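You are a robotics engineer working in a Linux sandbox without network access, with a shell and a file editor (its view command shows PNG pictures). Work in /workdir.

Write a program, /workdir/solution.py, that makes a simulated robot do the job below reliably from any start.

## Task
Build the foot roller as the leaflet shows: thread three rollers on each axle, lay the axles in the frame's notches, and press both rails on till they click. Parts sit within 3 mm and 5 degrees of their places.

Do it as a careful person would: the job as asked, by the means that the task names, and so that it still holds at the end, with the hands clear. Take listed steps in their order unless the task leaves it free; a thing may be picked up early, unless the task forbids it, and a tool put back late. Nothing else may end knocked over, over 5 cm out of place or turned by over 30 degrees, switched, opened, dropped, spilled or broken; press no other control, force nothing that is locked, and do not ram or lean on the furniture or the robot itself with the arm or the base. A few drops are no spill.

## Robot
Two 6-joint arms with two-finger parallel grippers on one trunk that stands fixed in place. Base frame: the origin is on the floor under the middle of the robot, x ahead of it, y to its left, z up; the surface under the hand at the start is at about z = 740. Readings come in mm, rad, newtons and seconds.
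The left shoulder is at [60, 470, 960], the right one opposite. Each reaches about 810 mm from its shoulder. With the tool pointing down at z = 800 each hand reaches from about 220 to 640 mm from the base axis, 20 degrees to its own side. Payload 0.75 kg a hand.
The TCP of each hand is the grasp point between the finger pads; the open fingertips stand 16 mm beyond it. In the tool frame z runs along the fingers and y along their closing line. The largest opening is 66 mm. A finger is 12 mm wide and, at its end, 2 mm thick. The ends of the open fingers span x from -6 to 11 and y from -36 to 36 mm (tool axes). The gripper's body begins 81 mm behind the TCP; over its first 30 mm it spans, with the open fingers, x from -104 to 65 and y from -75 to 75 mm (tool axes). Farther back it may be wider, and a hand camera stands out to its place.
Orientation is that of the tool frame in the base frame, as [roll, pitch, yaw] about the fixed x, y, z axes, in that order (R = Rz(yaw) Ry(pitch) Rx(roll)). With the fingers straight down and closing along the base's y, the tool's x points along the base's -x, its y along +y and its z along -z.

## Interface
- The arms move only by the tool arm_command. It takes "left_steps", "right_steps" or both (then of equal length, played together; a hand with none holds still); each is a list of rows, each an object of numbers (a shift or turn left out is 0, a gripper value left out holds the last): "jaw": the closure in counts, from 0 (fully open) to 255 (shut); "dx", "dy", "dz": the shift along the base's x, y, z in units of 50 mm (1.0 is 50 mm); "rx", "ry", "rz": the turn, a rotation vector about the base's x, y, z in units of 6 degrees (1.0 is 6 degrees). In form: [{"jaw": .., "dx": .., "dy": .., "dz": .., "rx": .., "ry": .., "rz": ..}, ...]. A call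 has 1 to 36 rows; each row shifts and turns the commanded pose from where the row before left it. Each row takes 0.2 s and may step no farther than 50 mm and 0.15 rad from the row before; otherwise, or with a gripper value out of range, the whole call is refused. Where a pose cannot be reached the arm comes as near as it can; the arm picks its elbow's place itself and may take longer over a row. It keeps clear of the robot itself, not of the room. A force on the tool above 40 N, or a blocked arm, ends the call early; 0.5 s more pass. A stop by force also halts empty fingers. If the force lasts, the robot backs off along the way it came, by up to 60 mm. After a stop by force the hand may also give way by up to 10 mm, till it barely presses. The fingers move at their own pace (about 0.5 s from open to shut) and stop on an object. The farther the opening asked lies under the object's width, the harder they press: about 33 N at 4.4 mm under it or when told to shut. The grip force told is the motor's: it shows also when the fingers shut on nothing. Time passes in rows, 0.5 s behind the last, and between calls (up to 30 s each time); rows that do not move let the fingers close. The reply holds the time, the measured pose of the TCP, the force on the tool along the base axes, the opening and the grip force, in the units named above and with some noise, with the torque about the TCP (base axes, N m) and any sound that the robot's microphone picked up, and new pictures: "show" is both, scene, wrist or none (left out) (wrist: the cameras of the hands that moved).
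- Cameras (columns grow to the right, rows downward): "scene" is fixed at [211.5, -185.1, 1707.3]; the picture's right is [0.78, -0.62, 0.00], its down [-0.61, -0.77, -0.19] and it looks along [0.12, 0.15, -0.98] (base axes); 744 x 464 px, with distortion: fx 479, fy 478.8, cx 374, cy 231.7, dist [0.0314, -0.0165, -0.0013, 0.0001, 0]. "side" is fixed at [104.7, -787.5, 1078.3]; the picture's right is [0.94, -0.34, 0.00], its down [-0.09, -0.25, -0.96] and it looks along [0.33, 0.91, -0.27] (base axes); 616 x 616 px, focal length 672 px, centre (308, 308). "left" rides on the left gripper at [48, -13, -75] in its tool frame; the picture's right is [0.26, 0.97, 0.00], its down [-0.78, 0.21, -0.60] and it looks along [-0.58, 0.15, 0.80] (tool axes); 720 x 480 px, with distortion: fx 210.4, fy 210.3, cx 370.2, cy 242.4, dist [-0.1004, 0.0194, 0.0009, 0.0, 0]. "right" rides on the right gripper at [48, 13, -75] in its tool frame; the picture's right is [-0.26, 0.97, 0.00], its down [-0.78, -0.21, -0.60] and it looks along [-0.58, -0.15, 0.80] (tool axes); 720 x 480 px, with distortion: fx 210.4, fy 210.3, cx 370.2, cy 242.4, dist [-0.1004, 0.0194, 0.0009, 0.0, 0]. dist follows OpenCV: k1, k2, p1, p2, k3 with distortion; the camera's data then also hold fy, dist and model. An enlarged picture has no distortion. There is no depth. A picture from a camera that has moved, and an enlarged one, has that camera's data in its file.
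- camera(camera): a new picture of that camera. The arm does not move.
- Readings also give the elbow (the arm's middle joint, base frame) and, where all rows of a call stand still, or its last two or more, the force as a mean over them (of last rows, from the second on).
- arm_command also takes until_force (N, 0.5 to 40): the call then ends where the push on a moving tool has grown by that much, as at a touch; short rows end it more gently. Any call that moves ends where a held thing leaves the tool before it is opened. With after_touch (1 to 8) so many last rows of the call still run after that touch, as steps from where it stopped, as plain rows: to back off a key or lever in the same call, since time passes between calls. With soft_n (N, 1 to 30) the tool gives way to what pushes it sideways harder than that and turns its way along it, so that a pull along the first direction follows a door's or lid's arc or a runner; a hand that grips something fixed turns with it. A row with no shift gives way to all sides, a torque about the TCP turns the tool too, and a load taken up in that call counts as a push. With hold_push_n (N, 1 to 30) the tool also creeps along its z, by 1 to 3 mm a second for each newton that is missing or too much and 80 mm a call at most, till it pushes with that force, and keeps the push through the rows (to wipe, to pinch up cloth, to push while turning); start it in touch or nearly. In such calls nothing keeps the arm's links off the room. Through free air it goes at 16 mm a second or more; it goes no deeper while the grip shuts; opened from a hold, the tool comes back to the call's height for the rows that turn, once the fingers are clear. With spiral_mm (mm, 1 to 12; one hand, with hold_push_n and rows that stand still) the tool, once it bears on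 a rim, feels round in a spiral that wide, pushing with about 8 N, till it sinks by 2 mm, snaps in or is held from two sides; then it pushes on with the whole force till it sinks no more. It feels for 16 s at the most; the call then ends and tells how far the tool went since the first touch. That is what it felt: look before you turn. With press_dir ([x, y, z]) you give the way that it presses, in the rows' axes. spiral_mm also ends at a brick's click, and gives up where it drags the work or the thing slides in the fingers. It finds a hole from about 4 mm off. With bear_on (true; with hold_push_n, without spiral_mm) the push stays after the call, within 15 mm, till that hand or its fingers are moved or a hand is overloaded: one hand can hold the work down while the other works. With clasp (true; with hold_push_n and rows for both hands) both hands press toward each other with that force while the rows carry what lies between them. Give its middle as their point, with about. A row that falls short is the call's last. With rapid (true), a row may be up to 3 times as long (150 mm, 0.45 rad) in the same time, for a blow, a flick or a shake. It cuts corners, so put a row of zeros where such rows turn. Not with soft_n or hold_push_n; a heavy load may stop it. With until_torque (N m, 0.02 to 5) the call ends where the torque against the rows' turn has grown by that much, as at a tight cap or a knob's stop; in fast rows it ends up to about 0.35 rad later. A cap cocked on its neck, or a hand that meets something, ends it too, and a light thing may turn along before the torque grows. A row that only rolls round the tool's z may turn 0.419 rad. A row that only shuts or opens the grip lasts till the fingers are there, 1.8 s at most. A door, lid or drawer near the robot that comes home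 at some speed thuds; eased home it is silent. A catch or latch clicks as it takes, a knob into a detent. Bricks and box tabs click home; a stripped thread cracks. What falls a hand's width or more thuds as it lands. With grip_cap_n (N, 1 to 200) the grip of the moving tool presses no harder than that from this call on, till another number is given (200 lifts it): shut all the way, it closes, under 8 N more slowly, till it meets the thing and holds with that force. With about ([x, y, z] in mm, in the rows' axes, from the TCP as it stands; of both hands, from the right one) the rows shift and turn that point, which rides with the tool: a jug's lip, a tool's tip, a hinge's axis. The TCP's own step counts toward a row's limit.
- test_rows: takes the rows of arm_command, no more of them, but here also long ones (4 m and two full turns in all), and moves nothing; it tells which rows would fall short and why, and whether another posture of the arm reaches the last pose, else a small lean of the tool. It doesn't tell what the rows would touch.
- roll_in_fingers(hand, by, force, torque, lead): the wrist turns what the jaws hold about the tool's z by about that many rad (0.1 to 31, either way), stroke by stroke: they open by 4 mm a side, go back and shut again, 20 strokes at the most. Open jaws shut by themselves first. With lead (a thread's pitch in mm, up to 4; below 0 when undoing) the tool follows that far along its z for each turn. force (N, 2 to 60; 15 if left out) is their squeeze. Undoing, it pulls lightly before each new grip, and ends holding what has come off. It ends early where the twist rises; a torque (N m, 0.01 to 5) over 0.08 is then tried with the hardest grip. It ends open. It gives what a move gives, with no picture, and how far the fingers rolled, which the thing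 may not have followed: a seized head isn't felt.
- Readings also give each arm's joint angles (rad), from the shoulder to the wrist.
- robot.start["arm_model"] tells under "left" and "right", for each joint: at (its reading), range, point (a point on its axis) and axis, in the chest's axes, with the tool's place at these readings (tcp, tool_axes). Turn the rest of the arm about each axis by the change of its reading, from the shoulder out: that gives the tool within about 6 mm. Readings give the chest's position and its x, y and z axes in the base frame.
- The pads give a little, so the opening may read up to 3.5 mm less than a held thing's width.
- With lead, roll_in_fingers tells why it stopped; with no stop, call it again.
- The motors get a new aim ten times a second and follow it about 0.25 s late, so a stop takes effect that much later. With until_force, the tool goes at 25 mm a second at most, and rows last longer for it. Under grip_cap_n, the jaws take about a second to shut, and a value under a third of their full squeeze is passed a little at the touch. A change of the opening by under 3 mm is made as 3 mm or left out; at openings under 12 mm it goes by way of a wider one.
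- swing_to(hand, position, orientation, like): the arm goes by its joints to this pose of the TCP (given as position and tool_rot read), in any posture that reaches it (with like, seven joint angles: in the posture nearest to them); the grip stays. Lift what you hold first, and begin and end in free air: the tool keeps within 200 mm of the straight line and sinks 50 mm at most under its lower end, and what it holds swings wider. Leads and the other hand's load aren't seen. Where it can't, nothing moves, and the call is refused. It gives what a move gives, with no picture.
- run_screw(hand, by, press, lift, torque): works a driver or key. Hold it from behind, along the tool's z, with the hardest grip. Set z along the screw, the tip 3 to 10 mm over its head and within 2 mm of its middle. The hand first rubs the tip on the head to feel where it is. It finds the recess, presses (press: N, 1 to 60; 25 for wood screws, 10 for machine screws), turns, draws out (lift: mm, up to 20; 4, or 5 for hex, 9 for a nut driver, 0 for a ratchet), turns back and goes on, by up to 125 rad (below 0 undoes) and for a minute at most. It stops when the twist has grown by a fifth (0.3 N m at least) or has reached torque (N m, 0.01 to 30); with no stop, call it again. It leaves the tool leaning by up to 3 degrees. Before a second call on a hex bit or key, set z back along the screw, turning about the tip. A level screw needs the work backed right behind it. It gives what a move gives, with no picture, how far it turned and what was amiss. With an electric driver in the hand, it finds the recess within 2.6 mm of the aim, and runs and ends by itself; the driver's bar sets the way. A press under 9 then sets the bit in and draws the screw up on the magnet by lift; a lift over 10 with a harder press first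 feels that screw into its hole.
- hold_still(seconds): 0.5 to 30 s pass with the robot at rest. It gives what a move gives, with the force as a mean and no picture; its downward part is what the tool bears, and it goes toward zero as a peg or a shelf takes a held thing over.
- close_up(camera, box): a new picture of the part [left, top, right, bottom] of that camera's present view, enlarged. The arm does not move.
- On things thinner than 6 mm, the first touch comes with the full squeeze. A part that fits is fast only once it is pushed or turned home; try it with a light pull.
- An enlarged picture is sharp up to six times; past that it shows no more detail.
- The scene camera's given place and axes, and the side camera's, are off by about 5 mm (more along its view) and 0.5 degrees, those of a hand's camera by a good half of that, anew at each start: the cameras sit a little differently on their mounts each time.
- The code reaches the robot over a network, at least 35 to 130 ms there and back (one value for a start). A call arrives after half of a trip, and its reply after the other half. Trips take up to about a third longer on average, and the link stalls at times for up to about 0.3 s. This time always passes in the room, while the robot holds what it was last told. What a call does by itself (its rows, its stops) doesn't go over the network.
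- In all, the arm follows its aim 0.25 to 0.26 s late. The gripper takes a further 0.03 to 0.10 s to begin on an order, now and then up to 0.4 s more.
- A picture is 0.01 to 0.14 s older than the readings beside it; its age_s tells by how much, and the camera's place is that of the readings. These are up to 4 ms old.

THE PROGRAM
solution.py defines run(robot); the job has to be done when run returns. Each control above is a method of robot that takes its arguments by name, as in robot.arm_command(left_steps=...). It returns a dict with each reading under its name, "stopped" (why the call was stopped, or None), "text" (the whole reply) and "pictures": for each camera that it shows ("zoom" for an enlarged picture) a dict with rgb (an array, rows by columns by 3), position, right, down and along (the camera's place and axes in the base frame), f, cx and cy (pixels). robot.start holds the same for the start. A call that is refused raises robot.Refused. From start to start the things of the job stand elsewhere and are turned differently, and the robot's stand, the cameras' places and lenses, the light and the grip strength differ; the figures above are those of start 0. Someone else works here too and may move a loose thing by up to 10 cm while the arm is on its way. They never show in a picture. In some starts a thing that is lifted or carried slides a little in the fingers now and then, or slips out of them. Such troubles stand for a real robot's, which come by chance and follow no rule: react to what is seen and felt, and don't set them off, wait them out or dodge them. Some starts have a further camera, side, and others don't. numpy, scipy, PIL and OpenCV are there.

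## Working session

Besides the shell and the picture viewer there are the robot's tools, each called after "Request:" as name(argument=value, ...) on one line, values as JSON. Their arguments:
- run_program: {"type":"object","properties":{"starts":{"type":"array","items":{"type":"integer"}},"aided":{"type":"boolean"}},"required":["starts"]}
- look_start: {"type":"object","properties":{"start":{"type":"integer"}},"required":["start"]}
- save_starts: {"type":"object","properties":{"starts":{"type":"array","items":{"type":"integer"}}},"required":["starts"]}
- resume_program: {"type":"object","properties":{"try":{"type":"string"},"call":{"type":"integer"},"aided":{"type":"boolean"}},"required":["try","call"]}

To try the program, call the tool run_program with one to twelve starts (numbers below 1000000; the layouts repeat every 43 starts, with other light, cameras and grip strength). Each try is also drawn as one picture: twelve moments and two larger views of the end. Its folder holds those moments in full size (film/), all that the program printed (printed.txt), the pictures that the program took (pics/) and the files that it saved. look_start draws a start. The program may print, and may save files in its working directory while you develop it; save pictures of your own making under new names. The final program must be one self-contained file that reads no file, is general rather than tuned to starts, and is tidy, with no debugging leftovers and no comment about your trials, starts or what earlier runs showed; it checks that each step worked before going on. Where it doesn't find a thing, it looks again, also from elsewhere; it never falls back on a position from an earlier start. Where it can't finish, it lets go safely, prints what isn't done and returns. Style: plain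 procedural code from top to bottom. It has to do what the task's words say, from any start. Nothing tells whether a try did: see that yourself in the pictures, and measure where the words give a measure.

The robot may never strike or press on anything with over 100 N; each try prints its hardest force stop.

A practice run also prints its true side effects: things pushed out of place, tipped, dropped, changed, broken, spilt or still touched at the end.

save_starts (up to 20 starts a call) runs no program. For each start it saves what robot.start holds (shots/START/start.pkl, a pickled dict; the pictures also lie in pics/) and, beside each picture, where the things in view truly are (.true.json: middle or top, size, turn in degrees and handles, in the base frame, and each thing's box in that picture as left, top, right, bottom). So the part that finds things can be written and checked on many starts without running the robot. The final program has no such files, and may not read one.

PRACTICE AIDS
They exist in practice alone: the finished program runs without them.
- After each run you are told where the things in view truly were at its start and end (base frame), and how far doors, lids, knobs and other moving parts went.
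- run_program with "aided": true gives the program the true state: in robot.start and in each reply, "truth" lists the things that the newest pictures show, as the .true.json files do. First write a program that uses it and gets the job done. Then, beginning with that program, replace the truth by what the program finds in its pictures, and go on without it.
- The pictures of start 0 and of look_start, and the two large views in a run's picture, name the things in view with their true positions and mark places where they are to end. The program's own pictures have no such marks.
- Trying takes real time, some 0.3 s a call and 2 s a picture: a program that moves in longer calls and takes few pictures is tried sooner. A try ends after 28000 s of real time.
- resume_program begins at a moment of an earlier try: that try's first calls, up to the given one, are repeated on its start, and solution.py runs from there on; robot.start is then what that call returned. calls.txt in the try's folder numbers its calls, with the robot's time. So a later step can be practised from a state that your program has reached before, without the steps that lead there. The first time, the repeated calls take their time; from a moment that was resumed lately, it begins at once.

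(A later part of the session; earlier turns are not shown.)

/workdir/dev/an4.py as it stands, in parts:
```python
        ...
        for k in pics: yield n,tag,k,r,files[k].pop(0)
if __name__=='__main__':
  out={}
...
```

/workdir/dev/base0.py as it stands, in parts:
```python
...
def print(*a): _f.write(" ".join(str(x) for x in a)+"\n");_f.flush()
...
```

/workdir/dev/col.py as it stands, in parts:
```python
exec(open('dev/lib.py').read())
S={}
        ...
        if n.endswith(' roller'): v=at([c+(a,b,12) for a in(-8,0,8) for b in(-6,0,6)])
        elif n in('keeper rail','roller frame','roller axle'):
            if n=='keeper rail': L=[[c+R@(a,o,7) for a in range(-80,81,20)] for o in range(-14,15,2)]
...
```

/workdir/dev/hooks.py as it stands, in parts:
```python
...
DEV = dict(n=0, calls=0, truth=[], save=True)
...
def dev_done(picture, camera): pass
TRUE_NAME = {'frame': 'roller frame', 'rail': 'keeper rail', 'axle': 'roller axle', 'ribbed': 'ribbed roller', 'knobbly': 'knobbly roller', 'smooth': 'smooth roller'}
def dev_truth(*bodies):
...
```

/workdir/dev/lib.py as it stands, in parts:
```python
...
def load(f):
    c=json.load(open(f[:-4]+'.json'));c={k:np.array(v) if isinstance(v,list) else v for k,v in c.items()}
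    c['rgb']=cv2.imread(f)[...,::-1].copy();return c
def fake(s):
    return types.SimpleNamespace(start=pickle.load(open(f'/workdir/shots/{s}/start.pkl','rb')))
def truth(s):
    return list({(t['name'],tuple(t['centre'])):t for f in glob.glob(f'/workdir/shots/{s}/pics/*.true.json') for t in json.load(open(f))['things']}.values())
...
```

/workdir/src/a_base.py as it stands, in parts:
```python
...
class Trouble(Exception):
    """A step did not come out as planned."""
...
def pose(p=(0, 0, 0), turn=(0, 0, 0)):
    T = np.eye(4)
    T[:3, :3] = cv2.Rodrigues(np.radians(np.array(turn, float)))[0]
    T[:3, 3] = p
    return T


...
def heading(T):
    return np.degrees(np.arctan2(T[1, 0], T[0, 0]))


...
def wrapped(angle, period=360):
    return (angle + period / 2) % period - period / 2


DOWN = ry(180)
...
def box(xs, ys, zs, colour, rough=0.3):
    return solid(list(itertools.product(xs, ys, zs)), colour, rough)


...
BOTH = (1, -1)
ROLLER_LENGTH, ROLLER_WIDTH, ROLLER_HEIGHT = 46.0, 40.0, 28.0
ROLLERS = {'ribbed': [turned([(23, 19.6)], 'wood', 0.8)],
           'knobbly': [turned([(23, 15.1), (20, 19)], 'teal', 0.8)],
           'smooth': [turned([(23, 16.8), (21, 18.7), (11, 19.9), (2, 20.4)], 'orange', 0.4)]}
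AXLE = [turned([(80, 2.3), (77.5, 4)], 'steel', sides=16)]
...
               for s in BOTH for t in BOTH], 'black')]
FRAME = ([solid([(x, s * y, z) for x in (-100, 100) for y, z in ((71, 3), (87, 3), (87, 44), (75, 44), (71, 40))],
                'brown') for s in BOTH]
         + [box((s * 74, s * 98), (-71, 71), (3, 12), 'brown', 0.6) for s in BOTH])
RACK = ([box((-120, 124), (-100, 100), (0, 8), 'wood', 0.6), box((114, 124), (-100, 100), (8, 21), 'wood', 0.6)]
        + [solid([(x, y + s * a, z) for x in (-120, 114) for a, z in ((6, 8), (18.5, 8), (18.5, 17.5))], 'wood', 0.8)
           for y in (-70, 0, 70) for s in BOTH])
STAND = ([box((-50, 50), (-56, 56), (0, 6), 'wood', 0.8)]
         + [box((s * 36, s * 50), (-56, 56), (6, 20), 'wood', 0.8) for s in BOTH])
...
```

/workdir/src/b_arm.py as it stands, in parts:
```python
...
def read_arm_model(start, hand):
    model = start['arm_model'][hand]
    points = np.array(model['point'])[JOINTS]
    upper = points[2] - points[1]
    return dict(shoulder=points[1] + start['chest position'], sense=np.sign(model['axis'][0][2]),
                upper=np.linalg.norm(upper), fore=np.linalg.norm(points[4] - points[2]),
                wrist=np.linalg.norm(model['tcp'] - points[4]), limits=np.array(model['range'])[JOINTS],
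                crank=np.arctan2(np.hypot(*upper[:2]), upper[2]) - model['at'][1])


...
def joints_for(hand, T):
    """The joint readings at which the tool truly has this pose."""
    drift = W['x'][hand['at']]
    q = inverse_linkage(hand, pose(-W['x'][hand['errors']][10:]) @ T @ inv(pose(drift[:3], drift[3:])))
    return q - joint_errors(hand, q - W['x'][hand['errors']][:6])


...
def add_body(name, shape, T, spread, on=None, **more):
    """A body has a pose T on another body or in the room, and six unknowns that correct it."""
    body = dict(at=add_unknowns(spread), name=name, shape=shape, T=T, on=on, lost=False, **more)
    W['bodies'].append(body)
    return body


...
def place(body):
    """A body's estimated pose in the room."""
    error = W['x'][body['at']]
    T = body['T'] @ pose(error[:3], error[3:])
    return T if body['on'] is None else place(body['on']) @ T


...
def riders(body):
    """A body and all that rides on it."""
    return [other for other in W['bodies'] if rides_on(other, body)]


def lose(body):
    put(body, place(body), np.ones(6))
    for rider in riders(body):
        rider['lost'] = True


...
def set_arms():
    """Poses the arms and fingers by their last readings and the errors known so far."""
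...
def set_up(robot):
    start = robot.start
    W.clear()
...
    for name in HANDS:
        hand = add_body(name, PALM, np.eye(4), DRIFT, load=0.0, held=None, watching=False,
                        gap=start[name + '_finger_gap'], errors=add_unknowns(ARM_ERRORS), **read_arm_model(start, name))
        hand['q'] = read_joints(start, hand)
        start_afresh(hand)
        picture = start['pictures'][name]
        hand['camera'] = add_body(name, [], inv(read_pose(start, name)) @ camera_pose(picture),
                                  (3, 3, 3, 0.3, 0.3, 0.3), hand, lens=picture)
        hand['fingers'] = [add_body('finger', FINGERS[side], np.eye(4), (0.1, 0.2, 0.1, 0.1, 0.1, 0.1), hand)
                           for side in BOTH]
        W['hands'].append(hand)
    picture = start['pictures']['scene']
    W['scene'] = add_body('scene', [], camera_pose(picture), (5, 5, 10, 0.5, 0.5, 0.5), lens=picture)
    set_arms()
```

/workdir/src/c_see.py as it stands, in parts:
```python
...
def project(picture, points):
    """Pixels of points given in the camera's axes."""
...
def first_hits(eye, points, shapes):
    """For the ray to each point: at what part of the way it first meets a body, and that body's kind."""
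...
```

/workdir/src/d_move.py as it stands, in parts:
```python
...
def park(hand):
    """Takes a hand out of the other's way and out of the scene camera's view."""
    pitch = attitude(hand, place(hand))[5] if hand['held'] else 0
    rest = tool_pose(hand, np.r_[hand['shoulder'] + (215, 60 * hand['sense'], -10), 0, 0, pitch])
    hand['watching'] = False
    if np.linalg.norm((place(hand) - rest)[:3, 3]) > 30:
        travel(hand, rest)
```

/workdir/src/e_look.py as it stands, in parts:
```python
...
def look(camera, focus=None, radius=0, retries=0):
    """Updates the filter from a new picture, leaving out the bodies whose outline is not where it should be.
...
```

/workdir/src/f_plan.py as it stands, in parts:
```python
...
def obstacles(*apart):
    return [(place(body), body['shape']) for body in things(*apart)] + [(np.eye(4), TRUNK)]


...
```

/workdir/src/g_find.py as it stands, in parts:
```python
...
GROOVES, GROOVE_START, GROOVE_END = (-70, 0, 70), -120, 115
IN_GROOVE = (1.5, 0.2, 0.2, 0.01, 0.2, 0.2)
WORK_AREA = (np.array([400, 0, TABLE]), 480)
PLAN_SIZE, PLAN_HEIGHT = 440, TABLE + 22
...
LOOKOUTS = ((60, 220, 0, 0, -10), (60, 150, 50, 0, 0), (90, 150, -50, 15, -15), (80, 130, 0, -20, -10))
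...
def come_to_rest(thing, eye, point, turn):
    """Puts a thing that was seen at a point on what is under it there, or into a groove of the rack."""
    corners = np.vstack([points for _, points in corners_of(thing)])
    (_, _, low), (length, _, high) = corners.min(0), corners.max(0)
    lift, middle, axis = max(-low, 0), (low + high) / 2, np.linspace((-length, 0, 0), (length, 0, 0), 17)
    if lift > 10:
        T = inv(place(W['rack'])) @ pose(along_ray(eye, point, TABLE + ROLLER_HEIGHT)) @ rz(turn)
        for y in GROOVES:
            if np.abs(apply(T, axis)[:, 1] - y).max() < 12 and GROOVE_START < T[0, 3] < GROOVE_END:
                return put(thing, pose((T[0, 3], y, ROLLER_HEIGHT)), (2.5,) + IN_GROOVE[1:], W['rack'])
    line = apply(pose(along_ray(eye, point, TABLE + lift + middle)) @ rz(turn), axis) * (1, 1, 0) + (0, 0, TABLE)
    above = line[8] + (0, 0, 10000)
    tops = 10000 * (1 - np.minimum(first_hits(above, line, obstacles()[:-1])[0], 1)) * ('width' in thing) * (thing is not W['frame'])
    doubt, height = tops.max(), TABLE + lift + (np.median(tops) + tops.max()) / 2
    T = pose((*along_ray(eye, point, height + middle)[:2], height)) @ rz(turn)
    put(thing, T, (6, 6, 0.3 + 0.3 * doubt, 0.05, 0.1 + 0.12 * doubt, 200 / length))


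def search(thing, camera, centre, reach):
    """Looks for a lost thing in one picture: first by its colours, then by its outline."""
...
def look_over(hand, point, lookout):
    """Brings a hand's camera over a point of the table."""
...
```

```bash
cd /workdir && rm -rf .git && python3 - <<'E'
p='src/g_find.py'; s=open(p).read()
a=s.index("    above = line[8]"); b=s.index("    doubt, height = tops.max()")
s=s[:a]+"""    below = [] if thing['name'] in ('rack', 'stand', 'frame') else obstacles()[:-1]
    tops = 10000 * (1 - np.minimum(first_hits(line[8] + (0, 0, 10000), line, below)[0], 1))
"""+s[b:]
s=s.replace("IN_GROOVE = (1.5, 0.2, 0.2, 0.01, 0.2, 0.2)\n","IN_GROOVE = (1.5, 0.2, 0.2, 0.01, 0.2, 0.2)\n")
s+='''

def find_lost():
    """Finds all that has been lost from sight. An axle that cannot be found with its rollers has shed them."""
    for thing in W['bodies']:
        if thing['lost'] and not (thing['on'] and thing['on']['lost']) and not find(thing):
            if thing.get('row'):
                for roller in riders(thing):
                    lose(roller)
                thing.update(BARE_AXLE)
            raise Trouble(f"the {thing['name']} cannot be found")


def add_lost(name, shape, near, **more):
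    body = add_body(name, shape, pose(near), np.ones(6), tally=np.zeros(2), **more)
    body['lost'] = True
    return body


def survey():
    """Finds the rack, the frame, the stand and the rails, and then the rollers and axles on their holders."""
    if 'rack' not in W:
        middle = WORK_AREA[0]
        W.update(rack=add_lost('rack', RACK, middle), frame=add_lost('frame', FRAME, middle, width=16, load=0),
                 stand=add_lost('stand', STAND, middle), rails=[add_lost('rail', RAIL, middle, width=16, load=0.03) for _ in BOTH])
    find_lost()
    if 'rollers' not in W:
        W['rollers'] = [add_lost(kind, ROLLERS[kind], place(W['rack'])[:3, 3], width=ROLLER_WIDTH, load=0.03)
                        for kind in sorted(sum(ROWS, ()), key=lambda kind: kind == 'ribbed')]
        W['axles'] = [add_lost('axle', AXLE, place(W['stand'])[:3, 3], **BARE_AXLE) for _ in ROWS]
        find_lost()


def calibrate():
    """Each hand looks at the parts from several sides, which shows the errors of its joints and camera."""
    for hand in W['hands']:
        holder = min((W['rack'], W['stand']), key=lambda body: np.linalg.norm(place(body)[:3, 3] - hand['shoulder']))
        point = (0.65 * place(holder) + 0.35 * place(W['frame']))[:3, 3]
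        for lookout in LOOKOUTS * (not hand.get('calibrated')):
            look_over(hand, point, lookout)
            look(hand['camera'], retries=12)
        hand['calibrated'] = True
        dev_errors(hand)  # DEV
        park(hand)
'''
open(p,'w').write(s)
p='src/a_base.py'; s=open(p).read()
s=s.replace("W = {}\n","""ROWS = (('ribbed', 'knobbly', 'ribbed'), ('knobbly', 'smooth', 'knobbly'), ('ribbed', 'knobbly', 'ribbed'))  # as on the leaflet
W = {}
""")
s=s.replace("RAIL = [box","BARE_AXLE = dict(row=None, width=8, load=0.06)\nRAIL = [box")
open(p,'w').write(s)
p='src/b_arm.py'; s=open(p).read()
s=s.replace("held=None, watching=False,","held=None, watching=False, tally=np.zeros(2),")
open(p,'w').write(s)
E
cat > dev/sv.py <<'E'
exec(open('dev/lib.py').read())
def dev_after(*a): pass
def dev_search(thing,camera,reach,options):
    if VERB: print('   ',thing['name'],reach,' '.join('%.2f/%.2f'%(o['score'],o['match']) for o in options))
    if options: LAST[id(thing)]=max((o['score']+o['match'],o['score'],o['match']) for o in options)
LAST={}
class Fake:
    def __init__(s,n,pic=None,zooms=()):
        s.start=fake(n).start; s.pic=pic or s.start['pictures']['scene']
    def camera(s,camera): return dict(pictures={'scene':s.pic})
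    def close_up(s,camera,box):
        p=s.pic;H,Wd=p['rgb'].shape[:2];k=Wd/(box[2]-box[0]);f=p['f']*k;cx=(p['cx']-box[0])*k;cy=(p['cy']-box[1])*k
        u,v=np.meshgrid(np.arange(Wd)+.5,np.arange(H)+.5);m=project(p,np.dstack([(u-cx)/f,(v-cy)/f,u*0+1])).astype(np.float32)
        return dict(pictures={'zoom':dict(rgb=cv2.remap(p['rgb'],m,None,cv2.INTER_CUBIC),f=f,cx=cx,cy=cy)})
def find(thing):
    last = place(thing)[:3, 3]
    areas = [(last, 165)] * (thing['name'] in ('axle', *ROLLERS)) + [WORK_AREA]
    return any(search(thing, W['scene'], *area) for area in areas)
def find_lost():
    for t in W['bodies']:
        if t['lost'] and not t.get('tried'): t['tried']=1; find(t)
NAME={'frame': 'roller frame', 'rail': 'keeper rail', 'axle': 'roller axle', 'ribbed': 'ribbed roller', 'knobbly': 'knobbly roller', 'smooth': 'smooth roller'}
def report(n):
    T=truth(n);sm=[t for t in T if t['name']=='smooth roller'][0]['centre'];out=[]
    T+=[dict(name='rack',centre=[sm[0]-78,sm[1]-70,740],yaw=0),dict(name='stand',centre=[sm[0]-88,sm[1]-495,740],yaw=0)]
    off=None
    for b in W['bodies']:
        if b['name'] not in NAME and b['name'] not in('rack','stand'): continue
        if b['lost']: out.append(b['name'][:4]+':LOST');continue
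        P=place(b);t=min((t for t in T if t['name']==NAME.get(b['name'],b['name'])),key=lambda t:np.linalg.norm(t['centre']-P[:3,3]))
        e=(P[:3,3]-t['centre'])[:2]
        if off is None: off=e
        dy=wrapped(heading(P)-t['yaw']-(90 if b['name'] in('axle',*ROLLERS) else 0),180)
        out.append('%s:%.0f%s(%.0f/%.0f)'%(b['name'][:4],np.linalg.norm(e-off),'@%.0f'%dy if abs(dy)>2.5 else '',*(100*np.array(LAST[id(b)][1:]))))
    print(n,' '.join(out))
if __name__=='__main__':
    VERB='-v' in sys.argv
    for a in [a for a in sys.argv[1:] if a!='-v']:
        if ':' in a:
            n,f=a.split(':');r=Fake(int(n),load(f))
        else: n=a;r=Fake(int(n))
        set_up(r)
        if ':' in a:
            for h in W['hands']: h['q']=joints_for(h,pose(h['shoulder']+(215,60*h['sense'],-10))@DOWN)
            set_arms()
        t=time.time();survey();report(int(n));print('%.1fs'%(time.time()-t))
E
python3 dev/sv.py 28:runs/025_start28/pics/004_scene.png 0:runs/024_start0/pics/004_scene.png 1:runs/024_start1/pics/004_scene.png
```

```text
28 rack:0(67/77) fram:2(74/96) stan:2(77/90) rail:1(80/93) rail:2(76/88) knob:1(95/64) knob:0(95/46) smoo:0(92/80) knob:2@-15(88/49) knob:1(94/40) ribb:11@30(53/55) ribb:7@16(59/50) ribb:5(65/50) ribb:10(61/50) axle:3(68/59) axle:2(67/71) axle:2(64/64)
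9.9s
0 rack:0(69/95) fram:3(73/95) stan:5(76/92) rail:3(78/93) rail:4(77/93) knob:1(95/80) knob:0(94/73) smoo:1(94/67) knob:0(94/67) knob:1(93/69) ribb:4(61/82) ribb:8(63/76) ribb:37@-82(52/67) ribb:8(63/50) axle:5(69/69) axle:5(67/70) axle:3(65/65)
9.2s
1 rack:0(70/93) fram:1(61/95) stan:3(73/92) rail:2(79/92) rail:3(67/78) knob:1(91/77) knob:1(92/68) smoo:1(95/73) knob:1(90/58) knob:0(90/47) ribb:7(69/62) ribb:4(80/50) ribb:3(71/65) ribb:35@81(43/73) axle:3(65/49) axle:2(66/59) axle:0(64/60)
8.9s
```

```bash
cd /workdir && ls -la . src src_v1 dev && wc -l src/* dev/hooks.py && cat build.py && cat src/a_base.py
```

```text
.:
total 108
drwxr-xr-x  9 agent agent  4096 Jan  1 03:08 .
drwxr-xr-x 22 root  root   4096 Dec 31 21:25 ..
-rw-r--r--  1 agent agent   416 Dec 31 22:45 build.py
drwxr-xr-x  2 agent agent  4096 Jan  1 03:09 dev
-rw-r--r--  1 agent agent   654 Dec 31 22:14 mont.py
drwxr-xr-x  2 agent agent  4096 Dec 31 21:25 pics
drwxr-xr-x 30 agent agent  4096 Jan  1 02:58 runs
drwxr-xr-x 48 agent agent  4096 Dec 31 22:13 shots
-rw-r--r--  1 agent agent 59560 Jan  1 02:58 solution.py
drwxr-xr-x  2 agent agent  4096 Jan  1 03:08 src
drwxr-xr-x  2 agent agent  4096 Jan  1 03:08 src_v1
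drwxr-xr-x  3 agent agent  4096 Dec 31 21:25 start0
-rw-r--r--  1 agent agent  1282 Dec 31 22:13 tab.py

dev:
total 156
drwxr-xr-x 2 agent agent 4096 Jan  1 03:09 .
drwxr-xr-x 9 agent agent 4096 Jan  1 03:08 ..
-rw-r--r-- 1 agent agent  600 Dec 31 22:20 an1.py
-rw-r--r-- 1 agent agent 1177 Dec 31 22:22 an2.py
-rw-r--r-- 1 agent agent  743 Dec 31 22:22 an3.py
-rw-r--r-- 1 agent agent 2522 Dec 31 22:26 an4.py
-rw-r--r-- 1 agent agent 1781 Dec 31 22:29 an5.py
-rw-r--r-- 1 agent agent  592 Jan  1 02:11 an6.py
-rw-r--r-- 1 agent agent 1049 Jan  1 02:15 an7.py
-rw-r--r-- 1 agent agent  860 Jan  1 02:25 an8.py
-rw-r--r-- 1 agent agent 2390 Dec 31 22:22 base0.py
-rw-r--r-- 1 agent agent 3895 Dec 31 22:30 calfinger.py
-rw-r--r-- 1 agent agent 5059 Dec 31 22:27 calshape.py
-rw-r--r-- 1 agent agent 1653 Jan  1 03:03 col.py
-rw-r--r-- 1 agent agent 6391 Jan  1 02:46 hooks.py
-rw-r--r-- 1 agent agent 1244 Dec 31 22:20 kin.py
-rw-r--r-- 1 agent agent  794 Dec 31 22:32 leaf.py
-rw-r--r-- 1 agent agent 1558 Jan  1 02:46 lib.py
-rw-r--r-- 1 agent agent 1414 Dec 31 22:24 ortho.py
-rw-r--r-- 1 agent agent 2672 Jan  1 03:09 sv.py
-rw-r--r-- 1 agent agent  927 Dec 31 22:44 t1.py
-rw-r--r-- 1 agent agent  853 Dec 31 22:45 t2.py
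-rw-r--r-- 1 agent agent  752 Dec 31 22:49 t3.py
-rw-r--r-- 1 agent agent  283 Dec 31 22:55 t4.py
-rw-r--r-- 1 agent agent 8794 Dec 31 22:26 vis0.py
-rw-r--r-- 1 agent agent 1031 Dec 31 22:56 x1.py
-rw-r--r-- 1 agent agent  672 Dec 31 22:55 x2.py
-rw-r--r-- 1 agent agent 2676 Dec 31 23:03 x3.py
-rw-r--r-- 1 agent agent 4372 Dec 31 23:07 x4.py
-rw-r--r-- 1 agent agent  897 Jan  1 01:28 x5.py
-rw-r--r-- 1 agent agent  400 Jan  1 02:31 x6.py
-rw-r--r-- 1 agent agent  815 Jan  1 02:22 x7.py
-rw-r--r-- 1 agent agent 2075 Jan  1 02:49 x8.py
-rw-r--r-- 1 agent agent 2032 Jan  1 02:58 x9.py

src:
total 88
drwxr-xr-x 2 agent agent  4096 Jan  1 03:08 .
drwxr-xr-x 9 agent agent  4096 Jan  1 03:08 ..
-rw-r--r-- 1 agent agent  5808 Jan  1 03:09 a_base.py
-rw-r--r-- 1 agent agent  7923 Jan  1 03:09 b_arm.py
-rw-r--r-- 1 agent agent  8733 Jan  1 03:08 c_see.py
-rw-r--r-- 1 agent agent  6365 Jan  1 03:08 d_move.py
-rw-r--r-- 1 agent agent  2686 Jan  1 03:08 e_look.py
-rw-r--r-- 1 agent agent  6254 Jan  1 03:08 f_plan.py
-rw-r--r-- 1 agent agent 10825 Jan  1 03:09 g_find.py
-rw-r--r-- 1 agent agent  5995 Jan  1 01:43 h_act.py
-rw-r--r-- 1 agent agent 11240 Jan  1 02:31 i_job.py

src_v1:
total 76
drwxr-xr-x 2 agent agent  4096 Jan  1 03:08 .
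drwxr-xr-x 9 agent agent  4096 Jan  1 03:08 ..
-rw-r--r-- 1 agent agent  5332 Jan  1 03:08 a_base.py
-rw-r--r-- 1 agent agent  7508 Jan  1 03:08 b_arm.py
-rw-r--r-- 1 agent agent  8801 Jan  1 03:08 c_see.py
-rw-r--r-- 1 agent agent  4322 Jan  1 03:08 d_move.py
-rw-r--r-- 1 agent agent  1801 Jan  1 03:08 e_look.py
-rw-r--r-- 1 agent agent  6138 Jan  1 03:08 f_plan.py
-rw-r--r-- 1 agent agent  5995 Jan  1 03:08 g_act.py
-rw-r--r-- 1 agent agent 11240 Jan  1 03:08 h_job.py
  148 src/a_base.py
  188 src/b_arm.py
  155 src/c_see.py
  155 src/d_move.py
   55 src/e_look.py
  129 src/f_plan.py
  197 src/g_find.py
  146 src/h_act.py
  244 src/i_job.py
   91 dev/hooks.py
 1508 total
import sys,glob
src=''.join(open(f).read() for f in sorted(glob.glob('/workdir/src/[a-y]_*.py')))
if len(sys.argv)>1:
    src+=open('/workdir/dev/hooks.py').read()+''.join(open(f).read() for f in sys.argv[1:])
else:
    src=''.join(l for l in src.splitlines(True) if not l.rstrip().endswith('# DEV'))
compile(src,'solution.py','exec');open('/workdir/solution.py','w').write(src);print(len(src.splitlines()),'lines')
"""Builds the foot roller with two arms.

Lengths are in mm and turns in degrees, except joint angles (rad). A pose is a 4 x 4 matrix.
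One Kalman filter holds the errors of the arms and cameras and the poses of all parts. Each
picture updates it by laying the outlines of the modelled parts on the picture's edges.
"""
import itertools

import cv2
import numpy as np
from scipy.spatial import ConvexHull

HANDS = ('left', 'right')
TABLE = 740.0
ROWS = (('ribbed', 'knobbly', 'ribbed'), ('knobbly', 'smooth', 'knobbly'), ('ribbed', 'knobbly', 'ribbed'))  # as on the leaflet
W = {}


class Trouble(Exception):
    """A step did not come out as planned."""


# ---------------------------------------------------------------- poses

def pose(p=(0, 0, 0), turn=(0, 0, 0)):
    T = np.eye(4)
    T[:3, :3] = cv2.Rodrigues(np.radians(np.array(turn, float)))[0]
    T[:3, 3] = p
    return T


def rx(angle):
    return pose(turn=(angle, 0, 0))


def ry(angle):
    return pose(turn=(0, angle, 0))


def rz(angle):
    return pose(turn=(0, 0, angle))


def twist(T):
    R = T[:3, :3]
    axis = np.array([R[2, 1] - R[1, 2], R[0, 2] - R[2, 0], R[1, 0] - R[0, 1]]) / 2
    sine = np.linalg.norm(axis) + 1e-12
    return np.r_[T[:3, 3], axis / sine * np.degrees(np.arctan2(sine, (np.trace(R) - 1) / 2))]


def inv(T):
    return np.linalg.inv(T)


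def apply(T, points):
    return np.asarray(points) @ T[:3, :3].T + T[:3, 3]


def raised(T, height):
    return pose((0, 0, height)) @ T


def backed(T, distance):
    return T @ pose((0, 0, -distance))


def heading(T):
    return np.degrees(np.arctan2(T[1, 0], T[0, 0]))


def level(T):
    """A long thing's pose with its roll about its own axis taken out."""
    return pose(T[:3, 3]) @ rz(heading(T)) @ ry(-np.degrees(np.arcsin(T[2, 0])))


def wrapped(angle, period=360):
    return (angle + period / 2) % period - period / 2


DOWN = ry(180)


# ---------------------------------------------------------------- shapes

def features(rgb):
    """Two colour ratios and the brightness, as logarithms: steps in them do not depend on the light."""
    g = np.log(np.asarray(rgb, np.float32) + 12)
    return np.stack([g[..., 0] - g[..., 1], g[..., 2] - g[..., 1], 0.25 * g.mean(-1)], -1)


COLOURS = {'mat': (150, 170, 155), 'wood': (154, 129, 94), 'brown': (108, 81, 59), 'teal': (52, 130, 137),
           'orange': (216, 120, 63), 'black': (56, 57, 58), 'steel': (138, 141, 142), 'unknown': (0, 0, 0)}
KINDS = list(COLOURS)
TINTS = features(list(COLOURS.values()))
UNKNOWN = KINDS.index('unknown')


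def solid(corners, colour, rough=0.3):
    """A convex body; rough is how far its true outline may stray from the modelled one."""
    hull = ConvexHull(np.array(corners, float))
    corners, planes = hull.points, hull.equations
    edges = [(np.delete(face, k), i, j) for i, face in enumerate(hull.simplices)
             for k, j in enumerate(hull.neighbors[i]) if j > i and planes[i, :3] @ planes[j, :3] < 0.99999]
    middle = corners.mean(0)
    return dict(kind=KINDS.index(colour), rough=rough, planes=np.unique(planes.round(6), axis=0),
                ends=np.array([corners[ends] for ends, _, _ in edges]),
                faces=np.array([planes[[i, j]] for _, i, j in edges]),
                middle=middle, radius=np.linalg.norm(corners - middle, axis=1).max())


def box(xs, ys, zs, colour, rough=0.3):
    return solid(list(itertools.product(xs, ys, zs)), colour, rough)


def turned(profile, colour, rough=0.3, sides=24):
    """A body of revolution about x, from the (x, radius) pairs of one half."""
    angles = np.arange(sides) * 2 * np.pi / sides
    return solid([(s * x, r * np.cos(a), r * np.sin(a)) for x, r in profile for s in (1, -1) for a in angles],
                 colour, rough)


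BOTH = (1, -1)
ROLLER_LENGTH, ROLLER_WIDTH, ROLLER_HEIGHT = 46.0, 40.0, 28.0
ROLLERS = {'ribbed': [turned([(23, 19.6)], 'wood', 0.8)],
           'knobbly': [turned([(23, 15.1), (20, 19)], 'teal', 0.8)],
           'smooth': [turned([(23, 16.8), (21, 18.7), (11, 19.9), (2, 20.4)], 'orange', 0.4)]}
AXLE = [turned([(80, 2.3), (77.5, 4)], 'steel', sides=16)]
BARE_AXLE = dict(row=None, width=8, load=0.06)
RAIL = [box((-100, 100), (-8, 8), (0, 8.5), 'brown'),
        solid([(s * x, t * y, z) for x, y, z in ((99.5, 7.5, 8.5), (99.5, 7.5, 12), (98, 6, 14))
               for s in BOTH for t in BOTH], 'black')]
FRAME = ([solid([(x, s * y, z) for x in (-100, 100) for y, z in ((71, 3), (87, 3), (87, 44), (75, 44), (71, 40))],
                'brown') for s in BOTH]
         + [box((s * 74, s * 98), (-71, 71), (3, 12), 'brown', 0.6) for s in BOTH])
RACK = ([box((-120, 124), (-100, 100), (0, 8), 'wood', 0.6), box((114, 124), (-100, 100), (8, 21), 'wood', 0.6)]
        + [solid([(x, y + s * a, z) for x in (-120, 114) for a, z in ((6, 8), (18.5, 8), (18.5, 17.5))], 'wood', 0.8)
           for y in (-70, 0, 70) for s in BOTH])
STAND = ([box((-50, 50), (-56, 56), (0, 6), 'wood', 0.8)]
         + [box((s * 36, s * 50), (-56, 56), (6, 20), 'wood', 0.8) for s in BOTH])
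TRUNK = [box((-200, 176), (-700, 700), (0, 838), 'unknown')]
FINGER_TIP = [(-0.8, 0, 15.8), (9.1, 0, 15.8), (-0.8, 1.8, 15.8), (9.1, 1.8, 15.8),
              (-18.3, 4.7, -34), (19.4, 4.7, -34), (-18.3, 22.3, -34), (19.4, 22.3, -34)]
FINGER_ROOT = [(x, y, z) for x, z in ((-17, -27), (17, -27), (29, -45), (29, -56), (-31, -52), (-20, -80), (20, -80))
               for y in (4.5, 28 if z < -30 else 21)]
FINGERS = {s: [solid(np.array(FINGER_TIP) * (1, s, 1), 'black', 0.2), solid(np.array(FINGER_ROOT) * (1, s, 1), 'unknown')]
           for s in BOTH}
PALM = [box((-20, 20), (-76, 76), (-75, -102), 'unknown'), box((-34, 65), (-34, 34), (-81, -112), 'unknown'),
        box((-110, -20), (-35, 35), (-88, -140), 'unknown'), box((-35, 35), (-35, 35), (-102, -230), 'unknown')]
```

```bash
cd /workdir && cat src/b_arm.py src/c_see.py
```

```text
# ---------------------------------------------------------------- arm model

JOINTS = [0, 1, 3, 4, 5, 6]
TOOL = ry(-90) @ DOWN
ARM_ERRORS = np.r_[0.02, 0.02, 0.02, 0.05, 0.05, 0.05, 0.004, 0.008, 0.02, 0.02, 4, 4, 4]


def read_arm_model(start, hand):
    model = start['arm_model'][hand]
    points = np.array(model['point'])[JOINTS]
    upper = points[2] - points[1]
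    return dict(shoulder=points[1] + start['chest position'], sense=np.sign(model['axis'][0][2]),
                upper=np.linalg.norm(upper), fore=np.linalg.norm(points[4] - points[2]),
                wrist=np.linalg.norm(model['tcp'] - points[4]), limits=np.array(model['range'])[JOINTS],
                crank=np.arctan2(np.hypot(*upper[:2]), upper[2]) - model['at'][1])


def linkage(hand, q):
    """The tool's pose and the joints' axes and places, for an arm without errors."""
    s, elbow = hand['sense'], hand['upper'] * np.array([np.sin(hand['crank']), 0, np.cos(hand['crank'])])
    links = ((hand['shoulder'], (0, 0, s), 0), ((0, 0, 0), (0, 1, 0), 0), (elbow, (0, 1, 0), -90),
             ((0, 0, 0), (s, 0, 0), 0), ((hand['fore'], 0, 0), (0, 1, 0), 0), ((0, 0, 0), (s, 0, 0), 0))
    T, axes, places = np.eye(4), [], []
    for (shift, axis, zero), angle in zip(links, np.degrees(q)):
        T = T @ pose(shift, np.multiply(axis, angle + zero))
        axes.append(T[:3, :3] @ axis)
        places.append(T[:3, 3])
    return T @ pose((hand['wrist'], 0, 0)) @ TOOL, np.array(axes), np.array(places)


def inverse_linkage(hand, T):
    """Joint angles for a tool pose, elbow up and wrist bent down; out of reach, the elbow is straight."""
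    a, b, s = hand['upper'], hand['fore'], hand['sense']
    x, y, z = T[:3, 3] - hand['wrist'] * T[:3, 2] - hand['shoulder']
    swing, span = np.arctan2(y, x), np.clip(np.linalg.norm((x, y, z)), 50, a + b - 1e-6)
    upper = np.arctan2(np.hypot(x, y), z) - np.arccos((a * a + span * span - b * b) / (2 * a * span))
    fore = upper + np.arccos((span * span - a * a - b * b) / (2 * a * b))
    M = (rz(np.degrees(swing)) @ ry(np.degrees(fore) - 90))[:3, :3].T @ T[:3, :3] @ TOOL[:3, :3].T
    return np.array([s * swing, upper - hand['crank'], fore - upper + hand['crank'], s * np.arctan2(M[1, 0], -M[2, 0]),
                     np.arccos(np.clip(M[0, 0], -1, 1)), s * np.arctan2(M[0, 1], M[0, 2])])


def weight_torques(hand, q):
    """What gravity puts on each joint (N m), from rough link masses."""
    T, axes, places = linkage(hand, q)
    masses = ((0.8, (places[1] + places[2]) / 2, 2), (1.0, (places[2] + places[4]) / 2, 3),
              (0.9, 0.55 * places[4] + 0.45 * T[:3, 3], 6), (hand['load'], T[:3, 3], 6))
    torques = np.zeros(6)
    for mass, centre, joints in masses:
        lever = centre - places
        torques[:joints] += 0.0098 * mass * (lever[:, 0] * axes[:, 1] - lever[:, 1] * axes[:, 0])[:joints]
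    return torques


def joint_errors(hand, q):
    """How far the true joint angles lie from the read ones: a zero error each, and flex under the weight."""
    errors = W['x'][hand['errors']]
    return errors[:6] + np.r_[0, errors[6:10], 0] * weight_torques(hand, q)


def joints_for(hand, T):
    """The joint readings at which the tool truly has this pose."""
    drift = W['x'][hand['at']]
    q = inverse_linkage(hand, pose(-W['x'][hand['errors']][10:]) @ T @ inv(pose(drift[:3], drift[3:])))
    return q - joint_errors(hand, q - W['x'][hand['errors']][:6])


# ---------------------------------------------------------------- the filter

def add_unknowns(spread):
    n = len(W['x'])
    W['x'] = np.pad(W['x'], (0, len(spread)))
    W['P'] = np.pad(W['P'], (0, len(spread)))
    W['P'][n:, n:] = np.diag(np.square(spread))
    return slice(n, n + len(spread))


def add_body(name, shape, T, spread, on=None, **more):
    """A body has a pose T on another body or in the room, and six unknowns that correct it."""
    body = dict(at=add_unknowns(spread), name=name, shape=shape, T=T, on=on, lost=False, **more)
    W['bodies'].append(body)
    return body


def put(body, T, spread, on=None):
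    """Forgets what was known of a body's pose and sets it anew."""
    at = body['at']
    body.update(T=T, on=on)
    W['x'][at] = 0
    W['P'][at, :] = W['P'][:, at] = 0
    W['P'][at, at] = np.diag(np.square(spread))


def loosen(body, spread):
    W['P'][body['at'], body['at']] += np.diag(np.square(spread))


def place(body):
    """A body's estimated pose in the room."""
    error = W['x'][body['at']]
    T = body['T'] @ pose(error[:3], error[3:])
    return T if body['on'] is None else place(body['on']) @ T


def rides_on(body, other):
    return body is other or (body['on'] is not None and rides_on(body['on'], other))


def riders(body):
    """A body and all that rides on it."""
    return [other for other in W['bodies'] if rides_on(other, body)]


def lose(body):
    put(body, place(body), np.ones(6))
    for rider in riders(body):
        rider['lost'] = True


def between(a, b):
    """The pose of b in the axes of a."""
    return inv(place(a)) @ place(b)


def sensitivity(body):
    """How the unknowns move a body: its shift at the room's origin, and its turn in rad."""
    S = np.zeros((6, len(W['x']))) if body['on'] is None else sensitivity(body['on'])
    T = place(body)
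    spin = np.radians(T[:3, :3])
    S[:, body['at']] = np.block([[T[:3, :3], np.cross(T[:3, 3], spin.T).T], [np.zeros((3, 3)), spin]])
    if 'errors' in body:
        joints = np.vstack([np.cross(body['places'], body['axes']).T, body['axes'].T])
        S[:, body['errors']] = np.hstack([joints, (joints * weight_torques(body, body['q']))[:, 1:5], np.eye(6)[:, :3]])
    return S


def set_arms():
    """Poses the arms and fingers by their last readings and the errors known so far."""
    for hand in W['hands']:
        shift = W['x'][hand['errors']][10:]
        T, hand['axes'], places = linkage(hand, hand['q'] + joint_errors(hand, hand['q']))
        hand['T'], hand['places'] = pose(shift) @ T, places + shift
        for side, finger in zip(BOTH, hand['fingers']):
            finger['T'] = pose((0, side * hand['gap'] / 2, 0))


def camera_pose(picture):
    T = np.eye(4)
    u, _, v = np.linalg.svd(np.transpose([picture['right'], picture['down'], picture['along']]))
    T[:3, :3], T[:3, 3] = u @ v, picture['position']
    return T


def read_pose(reply, name):
    roll, pitch, yaw = np.degrees(reply[name + '_tool_rot'])
    return pose(reply[name + '_position']) @ rz(yaw) @ ry(pitch) @ rx(roll)


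def read_joints(reply, hand):
    """The tool's pose is read more finely than the joints, so their angles are reckoned back from it."""
    coarse = np.array(reply[hand['name'] + '_joint angles'])[JOINTS]
    fine = inverse_linkage(hand, read_pose(reply, hand['name']))
    return fine if np.abs(fine - coarse).max() < 0.03 else coarse


DRIFT = np.array([0.7, 0.7, 0.7, 0.15, 0.15, 0.15])


def set_up(robot):
    start = robot.start
    W.clear()
    W.update(robot=robot, x=np.zeros(0), P=np.zeros((0, 0)), bodies=[], hands=[], photos={}, clicks=0)
    for name in HANDS:
        hand = add_body(name, PALM, np.eye(4), DRIFT, load=0.0, held=None, watching=False, tally=np.zeros(2),
                        gap=start[name + '_finger_gap'], errors=add_unknowns(ARM_ERRORS), **read_arm_model(start, name))
        hand['q'] = read_joints(start, hand)
        start_afresh(hand)
        picture = start['pictures'][name]
        hand['camera'] = add_body(name, [], inv(read_pose(start, name)) @ camera_pose(picture),
                                  (3, 3, 3, 0.3, 0.3, 0.3), hand, lens=picture)
        hand['fingers'] = [add_body('finger', FINGERS[side], np.eye(4), (0.1, 0.2, 0.1, 0.1, 0.1, 0.1), hand)
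                           for side in BOTH]
        W['hands'].append(hand)
    picture = start['pictures']['scene']
    W['scene'] = add_body('scene', [], camera_pose(picture), (5, 5, 10, 0.5, 0.5, 0.5), lens=picture)
    set_arms()


# ---------------------------------------------------------------- fitting outlines to pictures

def project(picture, points):
    """Pixels of points given in the camera's axes."""
    depth = np.maximum(points[..., 2], 1e-3)
    x, y = points[..., 0] / depth, points[..., 1] / depth
    if picture.get('dist') is not None:
        k1, k2, p1, p2, k3 = picture['dist']
        r = x * x + y * y
        s = 1 + k1 * r + k2 * r ** 2 + k3 * r ** 3
        x, y = x * s + 2 * p1 * x * y + p2 * (r + 2 * x * x), y * s + p1 * (r + 2 * y * y) + 2 * p2 * x * y
    return np.stack([x * picture['f'] + picture['cx'], y * picture.get('fy', picture['f']) + picture['cy']], -1) - 0.5


def in_picture(picture, points):
    pixels, size = project(picture, points), np.array(picture['rgb'].shape[1::-1])
    return ((points[..., 2] > 10) & (np.hypot(points[..., 0], points[..., 1]) < 2.2 * points[..., 2])
            & (pixels > 4).all(-1) & (pixels < size - 5).all(-1))


def arm_links(hand):
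    """Boxes round the upper arm and the forearm."""
    ends = hand['places'][[1, 2, 4]]
    return [solid([end + 42 * np.array(corner) for end in ends[i:i + 2] for corner in itertools.product(BOTH, repeat=3)],
                  'unknown') for i in (0, 1)]


def scenery(camera):
    """Everything that can stand in a camera's view, as (pose, shape)."""
    own = camera['on']
    return ([(place(body), body['shape']) for body in W['bodies'] if body is not own and not body['lost']]
            + [(np.eye(4), arm_links(hand)) for hand in W['hands'] if hand is not own])


def first_hits(eye, points, shapes):
    """For the ray to each point: at what part of the way it first meets a body, and that body's kind."""
    rays = points - eye
    units = rays / np.linalg.norm(rays, axis=1)[:, None]
    nearest, kinds = np.full(len(points), np.inf), np.zeros(len(points), int)
    for T, shape in shapes:
        origin, local = T[:3, :3].T @ (eye - T[:3, 3]), units @ T[:3, :3]
        for part in shape:
            middle = part['middle'] - origin
            i = np.nonzero(middle @ middle - (local @ middle) ** 2 < part['radius'] ** 2)[0]
            if len(i):
                slope = rays[i] @ T[:3, :3] @ part['planes'][:, :3].T
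                t = -(part['planes'] @ np.r_[origin, 1]) / np.where(np.abs(slope) < 1e-9, 1e-9, slope)
                enter, leave = np.where(slope < 0, t, 0).max(1), np.where(slope >= 0, t, np.inf).min(1)
                hit = (enter < leave) & (enter < nearest[i])
                nearest[i[hit]], kinds[i[hit]] = enter[hit], part['kind']
    return nearest, kinds


def silhouette(part, eye, spacing):
    """Points round a convex part as seen from the eye, spacing rad apart, with their outward normals."""
    facing = part['faces'] @ np.r_[eye, 1] > 0
    a, b = part['ends'][facing[:, 0] != facing[:, 1]].transpose(1, 0, 2)
    normals = np.cross(a - eye, b - eye)
    areas = np.linalg.norm(normals, axis=1)
    normals *= (np.sign(normals @ (eye - part['middle'])) / (areas + 1e-9))[:, None]
    marks = np.r_[0, np.cumsum(np.arctan2(areas, ((a - eye) * (b - eye)).sum(1)))]
    stops = np.arange(spacing / 2, marks[-1], spacing)
    i = np.searchsorted(marks, stops) - 1
    return a[i] + (b[i] - a[i]) * ((stops - marks[i]) / np.diff(marks)[i])[:, None], normals[i]


def outlines(picture, camera, bodies):
    """The visible outline points of the bodies: pixel, normal, expected colour step and how the unknowns move it."""
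    C = place(camera)
    eye, to_camera, found = C[:3, 3], inv(C), []
    for number, body in enumerate(bodies):
        T = place(body)
        for part in body['shape']:
            if part['kind'] != UNKNOWN:
                points, normals = silhouette(part, apply(inv(T), eye), 6 / picture['f'])
                labels = np.tile([number, part['kind'], part['rough']], (len(points), 1))
                found.append(np.hstack([apply(T, points), normals @ T[:3, :3].T, labels]))
    found = np.vstack(found)
    found = found[in_picture(picture, apply(to_camera, found[:, :3]))]
    if not len(found):
        return dict(owner=[])
    points, normals, kind = found[:, :3], found[:, 3:6], found[:, 7].astype(int)
    distance = np.linalg.norm(points - eye, axis=1)
    aside = normals * (2.5 * distance / picture['f'])[:, None]
    hits, kinds = first_hits(eye, np.vstack([points - 0.2 * aside, points + aside]), scenery(camera))
    (inner, outer), (own, behind) = np.split(hits, 2), np.split(kinds, 2)
    shown = (inner > 1 - 6 / distance) & (outer > 1 - 3 / distance) & (own == kind) & (behind != kind) & (behind != UNKNOWN)
    points, normals, owner = points[shown], normals[shown], found[shown, 6].astype(int)
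    local = apply(to_camera, points)
    pixels = project(picture, local)
    slopes = np.stack([100 * (project(picture, local + 0.01 * to_camera[:3, k]) - pixels) for k in range(3)], -1)
    across = np.einsum('nij,nj->ni', slopes, np.cross(normals, points - eye))[:, ::-1] * (1, -1)
    across *= np.sign(np.einsum('ni,nij,nj->n', across, slopes, normals))[:, None] / np.linalg.norm(across, axis=1)[:, None]
    pull = np.einsum('ni,nij->nj', across, slopes)
    moves = np.array([sensitivity(body) for body in bodies]) - sensitivity(camera)
    return dict(owner=owner, pixels=pixels, across=across, step=(TINTS[kind] - TINTS[behind])[shown],
                jacobian=np.einsum('ni,nij->nj', np.hstack([pull, np.cross(points, pull)]), moves[owner]),
                blur=np.hypot(0.7, found[shown, 8] * np.linalg.norm(pull, axis=1)))


def edges_across(picture, outline, reach):
    """Along each outline point's normal: where colour steps of the expected kind lie, and how clear they are."""
    across, step = outline['across'], outline['step']
    offsets = np.arange(-reach - 3, reach + 4)
    grid = (outline['pixels'][:, None, None] + offsets[:, None, None] * across[:, None, None]
            + np.array([-2, 0, 2])[:, None] * (across[:, ::-1] * (1, -1))[:, None, None])
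    grid = grid.astype(np.float32).reshape(len(across), -1, 2)
    line = cv2.remap(picture['features'], grid[..., 0], grid[..., 1], cv2.INTER_LINEAR, borderMode=cv2.BORDER_REPLICATE)
    line = line.reshape(len(across), len(offsets), 3, 3).mean(2)
    change = (line[:, :-4] + line[:, 1:-3] - line[:, 3:-1] - line[:, 4:]) / 2
    size = np.linalg.norm(step, axis=1)[:, None]
    along = (change * step[:, None]).sum(2) / size
    likeness = np.clip((along / (np.linalg.norm(change, axis=2) + 1e-6) - 0.5) / 0.35, 0, 1)
    strength = np.minimum(along / size * likeness / 0.6, 1)[:, 1:-1]
    before, here, after = along[:, :-2], along[:, 1:-1], along[:, 2:]
    exact = offsets[3:-3] + np.clip(0.5 * (before - after) / np.minimum(before - 2 * here + after, -1e-6), -0.5, 0.5)
    bias = 0.3 * np.tanh(step[:, 2:] / 0.1)
    return exact - bias, np.where((here > before) & (here >= after) & (strength > 0.3), strength, 0)


def adopt(x):
    W['x'] = x
    set_arms()


def fit(picture, camera, bodies, start=None):
    """Draws the outlines onto the edges, from far to near. Gives the filter's new state and, for each
    body, how many of its outline points show and how many of them lie on an edge."""
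    prior, root = W['x'].copy(), np.linalg.cholesky(W['P'])
    z = np.zeros(len(prior)) if start is None else start.copy()
    for wide, narrow in ((1, 0.4), (0.4, 0.12), (0.12, 0.02), (0.02, 0)):
        adopt(prior + root @ z)
        outline = outlines(picture, camera, bodies)
        adopt(prior)
        if len(outline['owner']) < 5:
            return dict(x=prior, P=W['P'], tally=np.zeros((len(bodies), 2)))
        J = outline['jacobian'] @ root
        doubt = np.minimum(np.linalg.norm(J, axis=1), 25)
        offsets, clear = edges_across(picture, outline, int(3 * np.hypot(outline['blur'], wide * doubt).max()) + 1)
        step = np.zeros(len(z))
        for share in np.linspace(wide, narrow, 8):
            width = np.hypot(outline['blur'], share * doubt)
            miss = offsets - (J @ step)[:, None]
            odds = clear * np.exp(-0.5 * (miss / width[:, None]) ** 2)
            weight = 1 / (odds.sum(1) + 0.15) / (6 * width ** 2)
            normal = (J.T * weight * odds.sum(1)) @ J + np.eye(len(z))
            step += np.linalg.solve(normal, J.T @ (weight * (odds * miss).sum(1)) - z - step)
        z += step
    matched = (clear * np.exp(-0.5 * (miss / (1.5 * width[:, None])) ** 2)).max(1) > 0.3
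    W['last'] = (outline, matched, offsets[np.arange(len(miss)), odds.argmax(1)] - J @ step, z)  # DEV
    P = root @ np.linalg.solve(normal, root.T)
    return dict(x=prior + root @ z, P=(P + P.T) / 2,
                tally=np.c_[np.bincount(outline['owner'], None, len(bodies)), np.bincount(outline['owner'], matched, len(bodies))])
```

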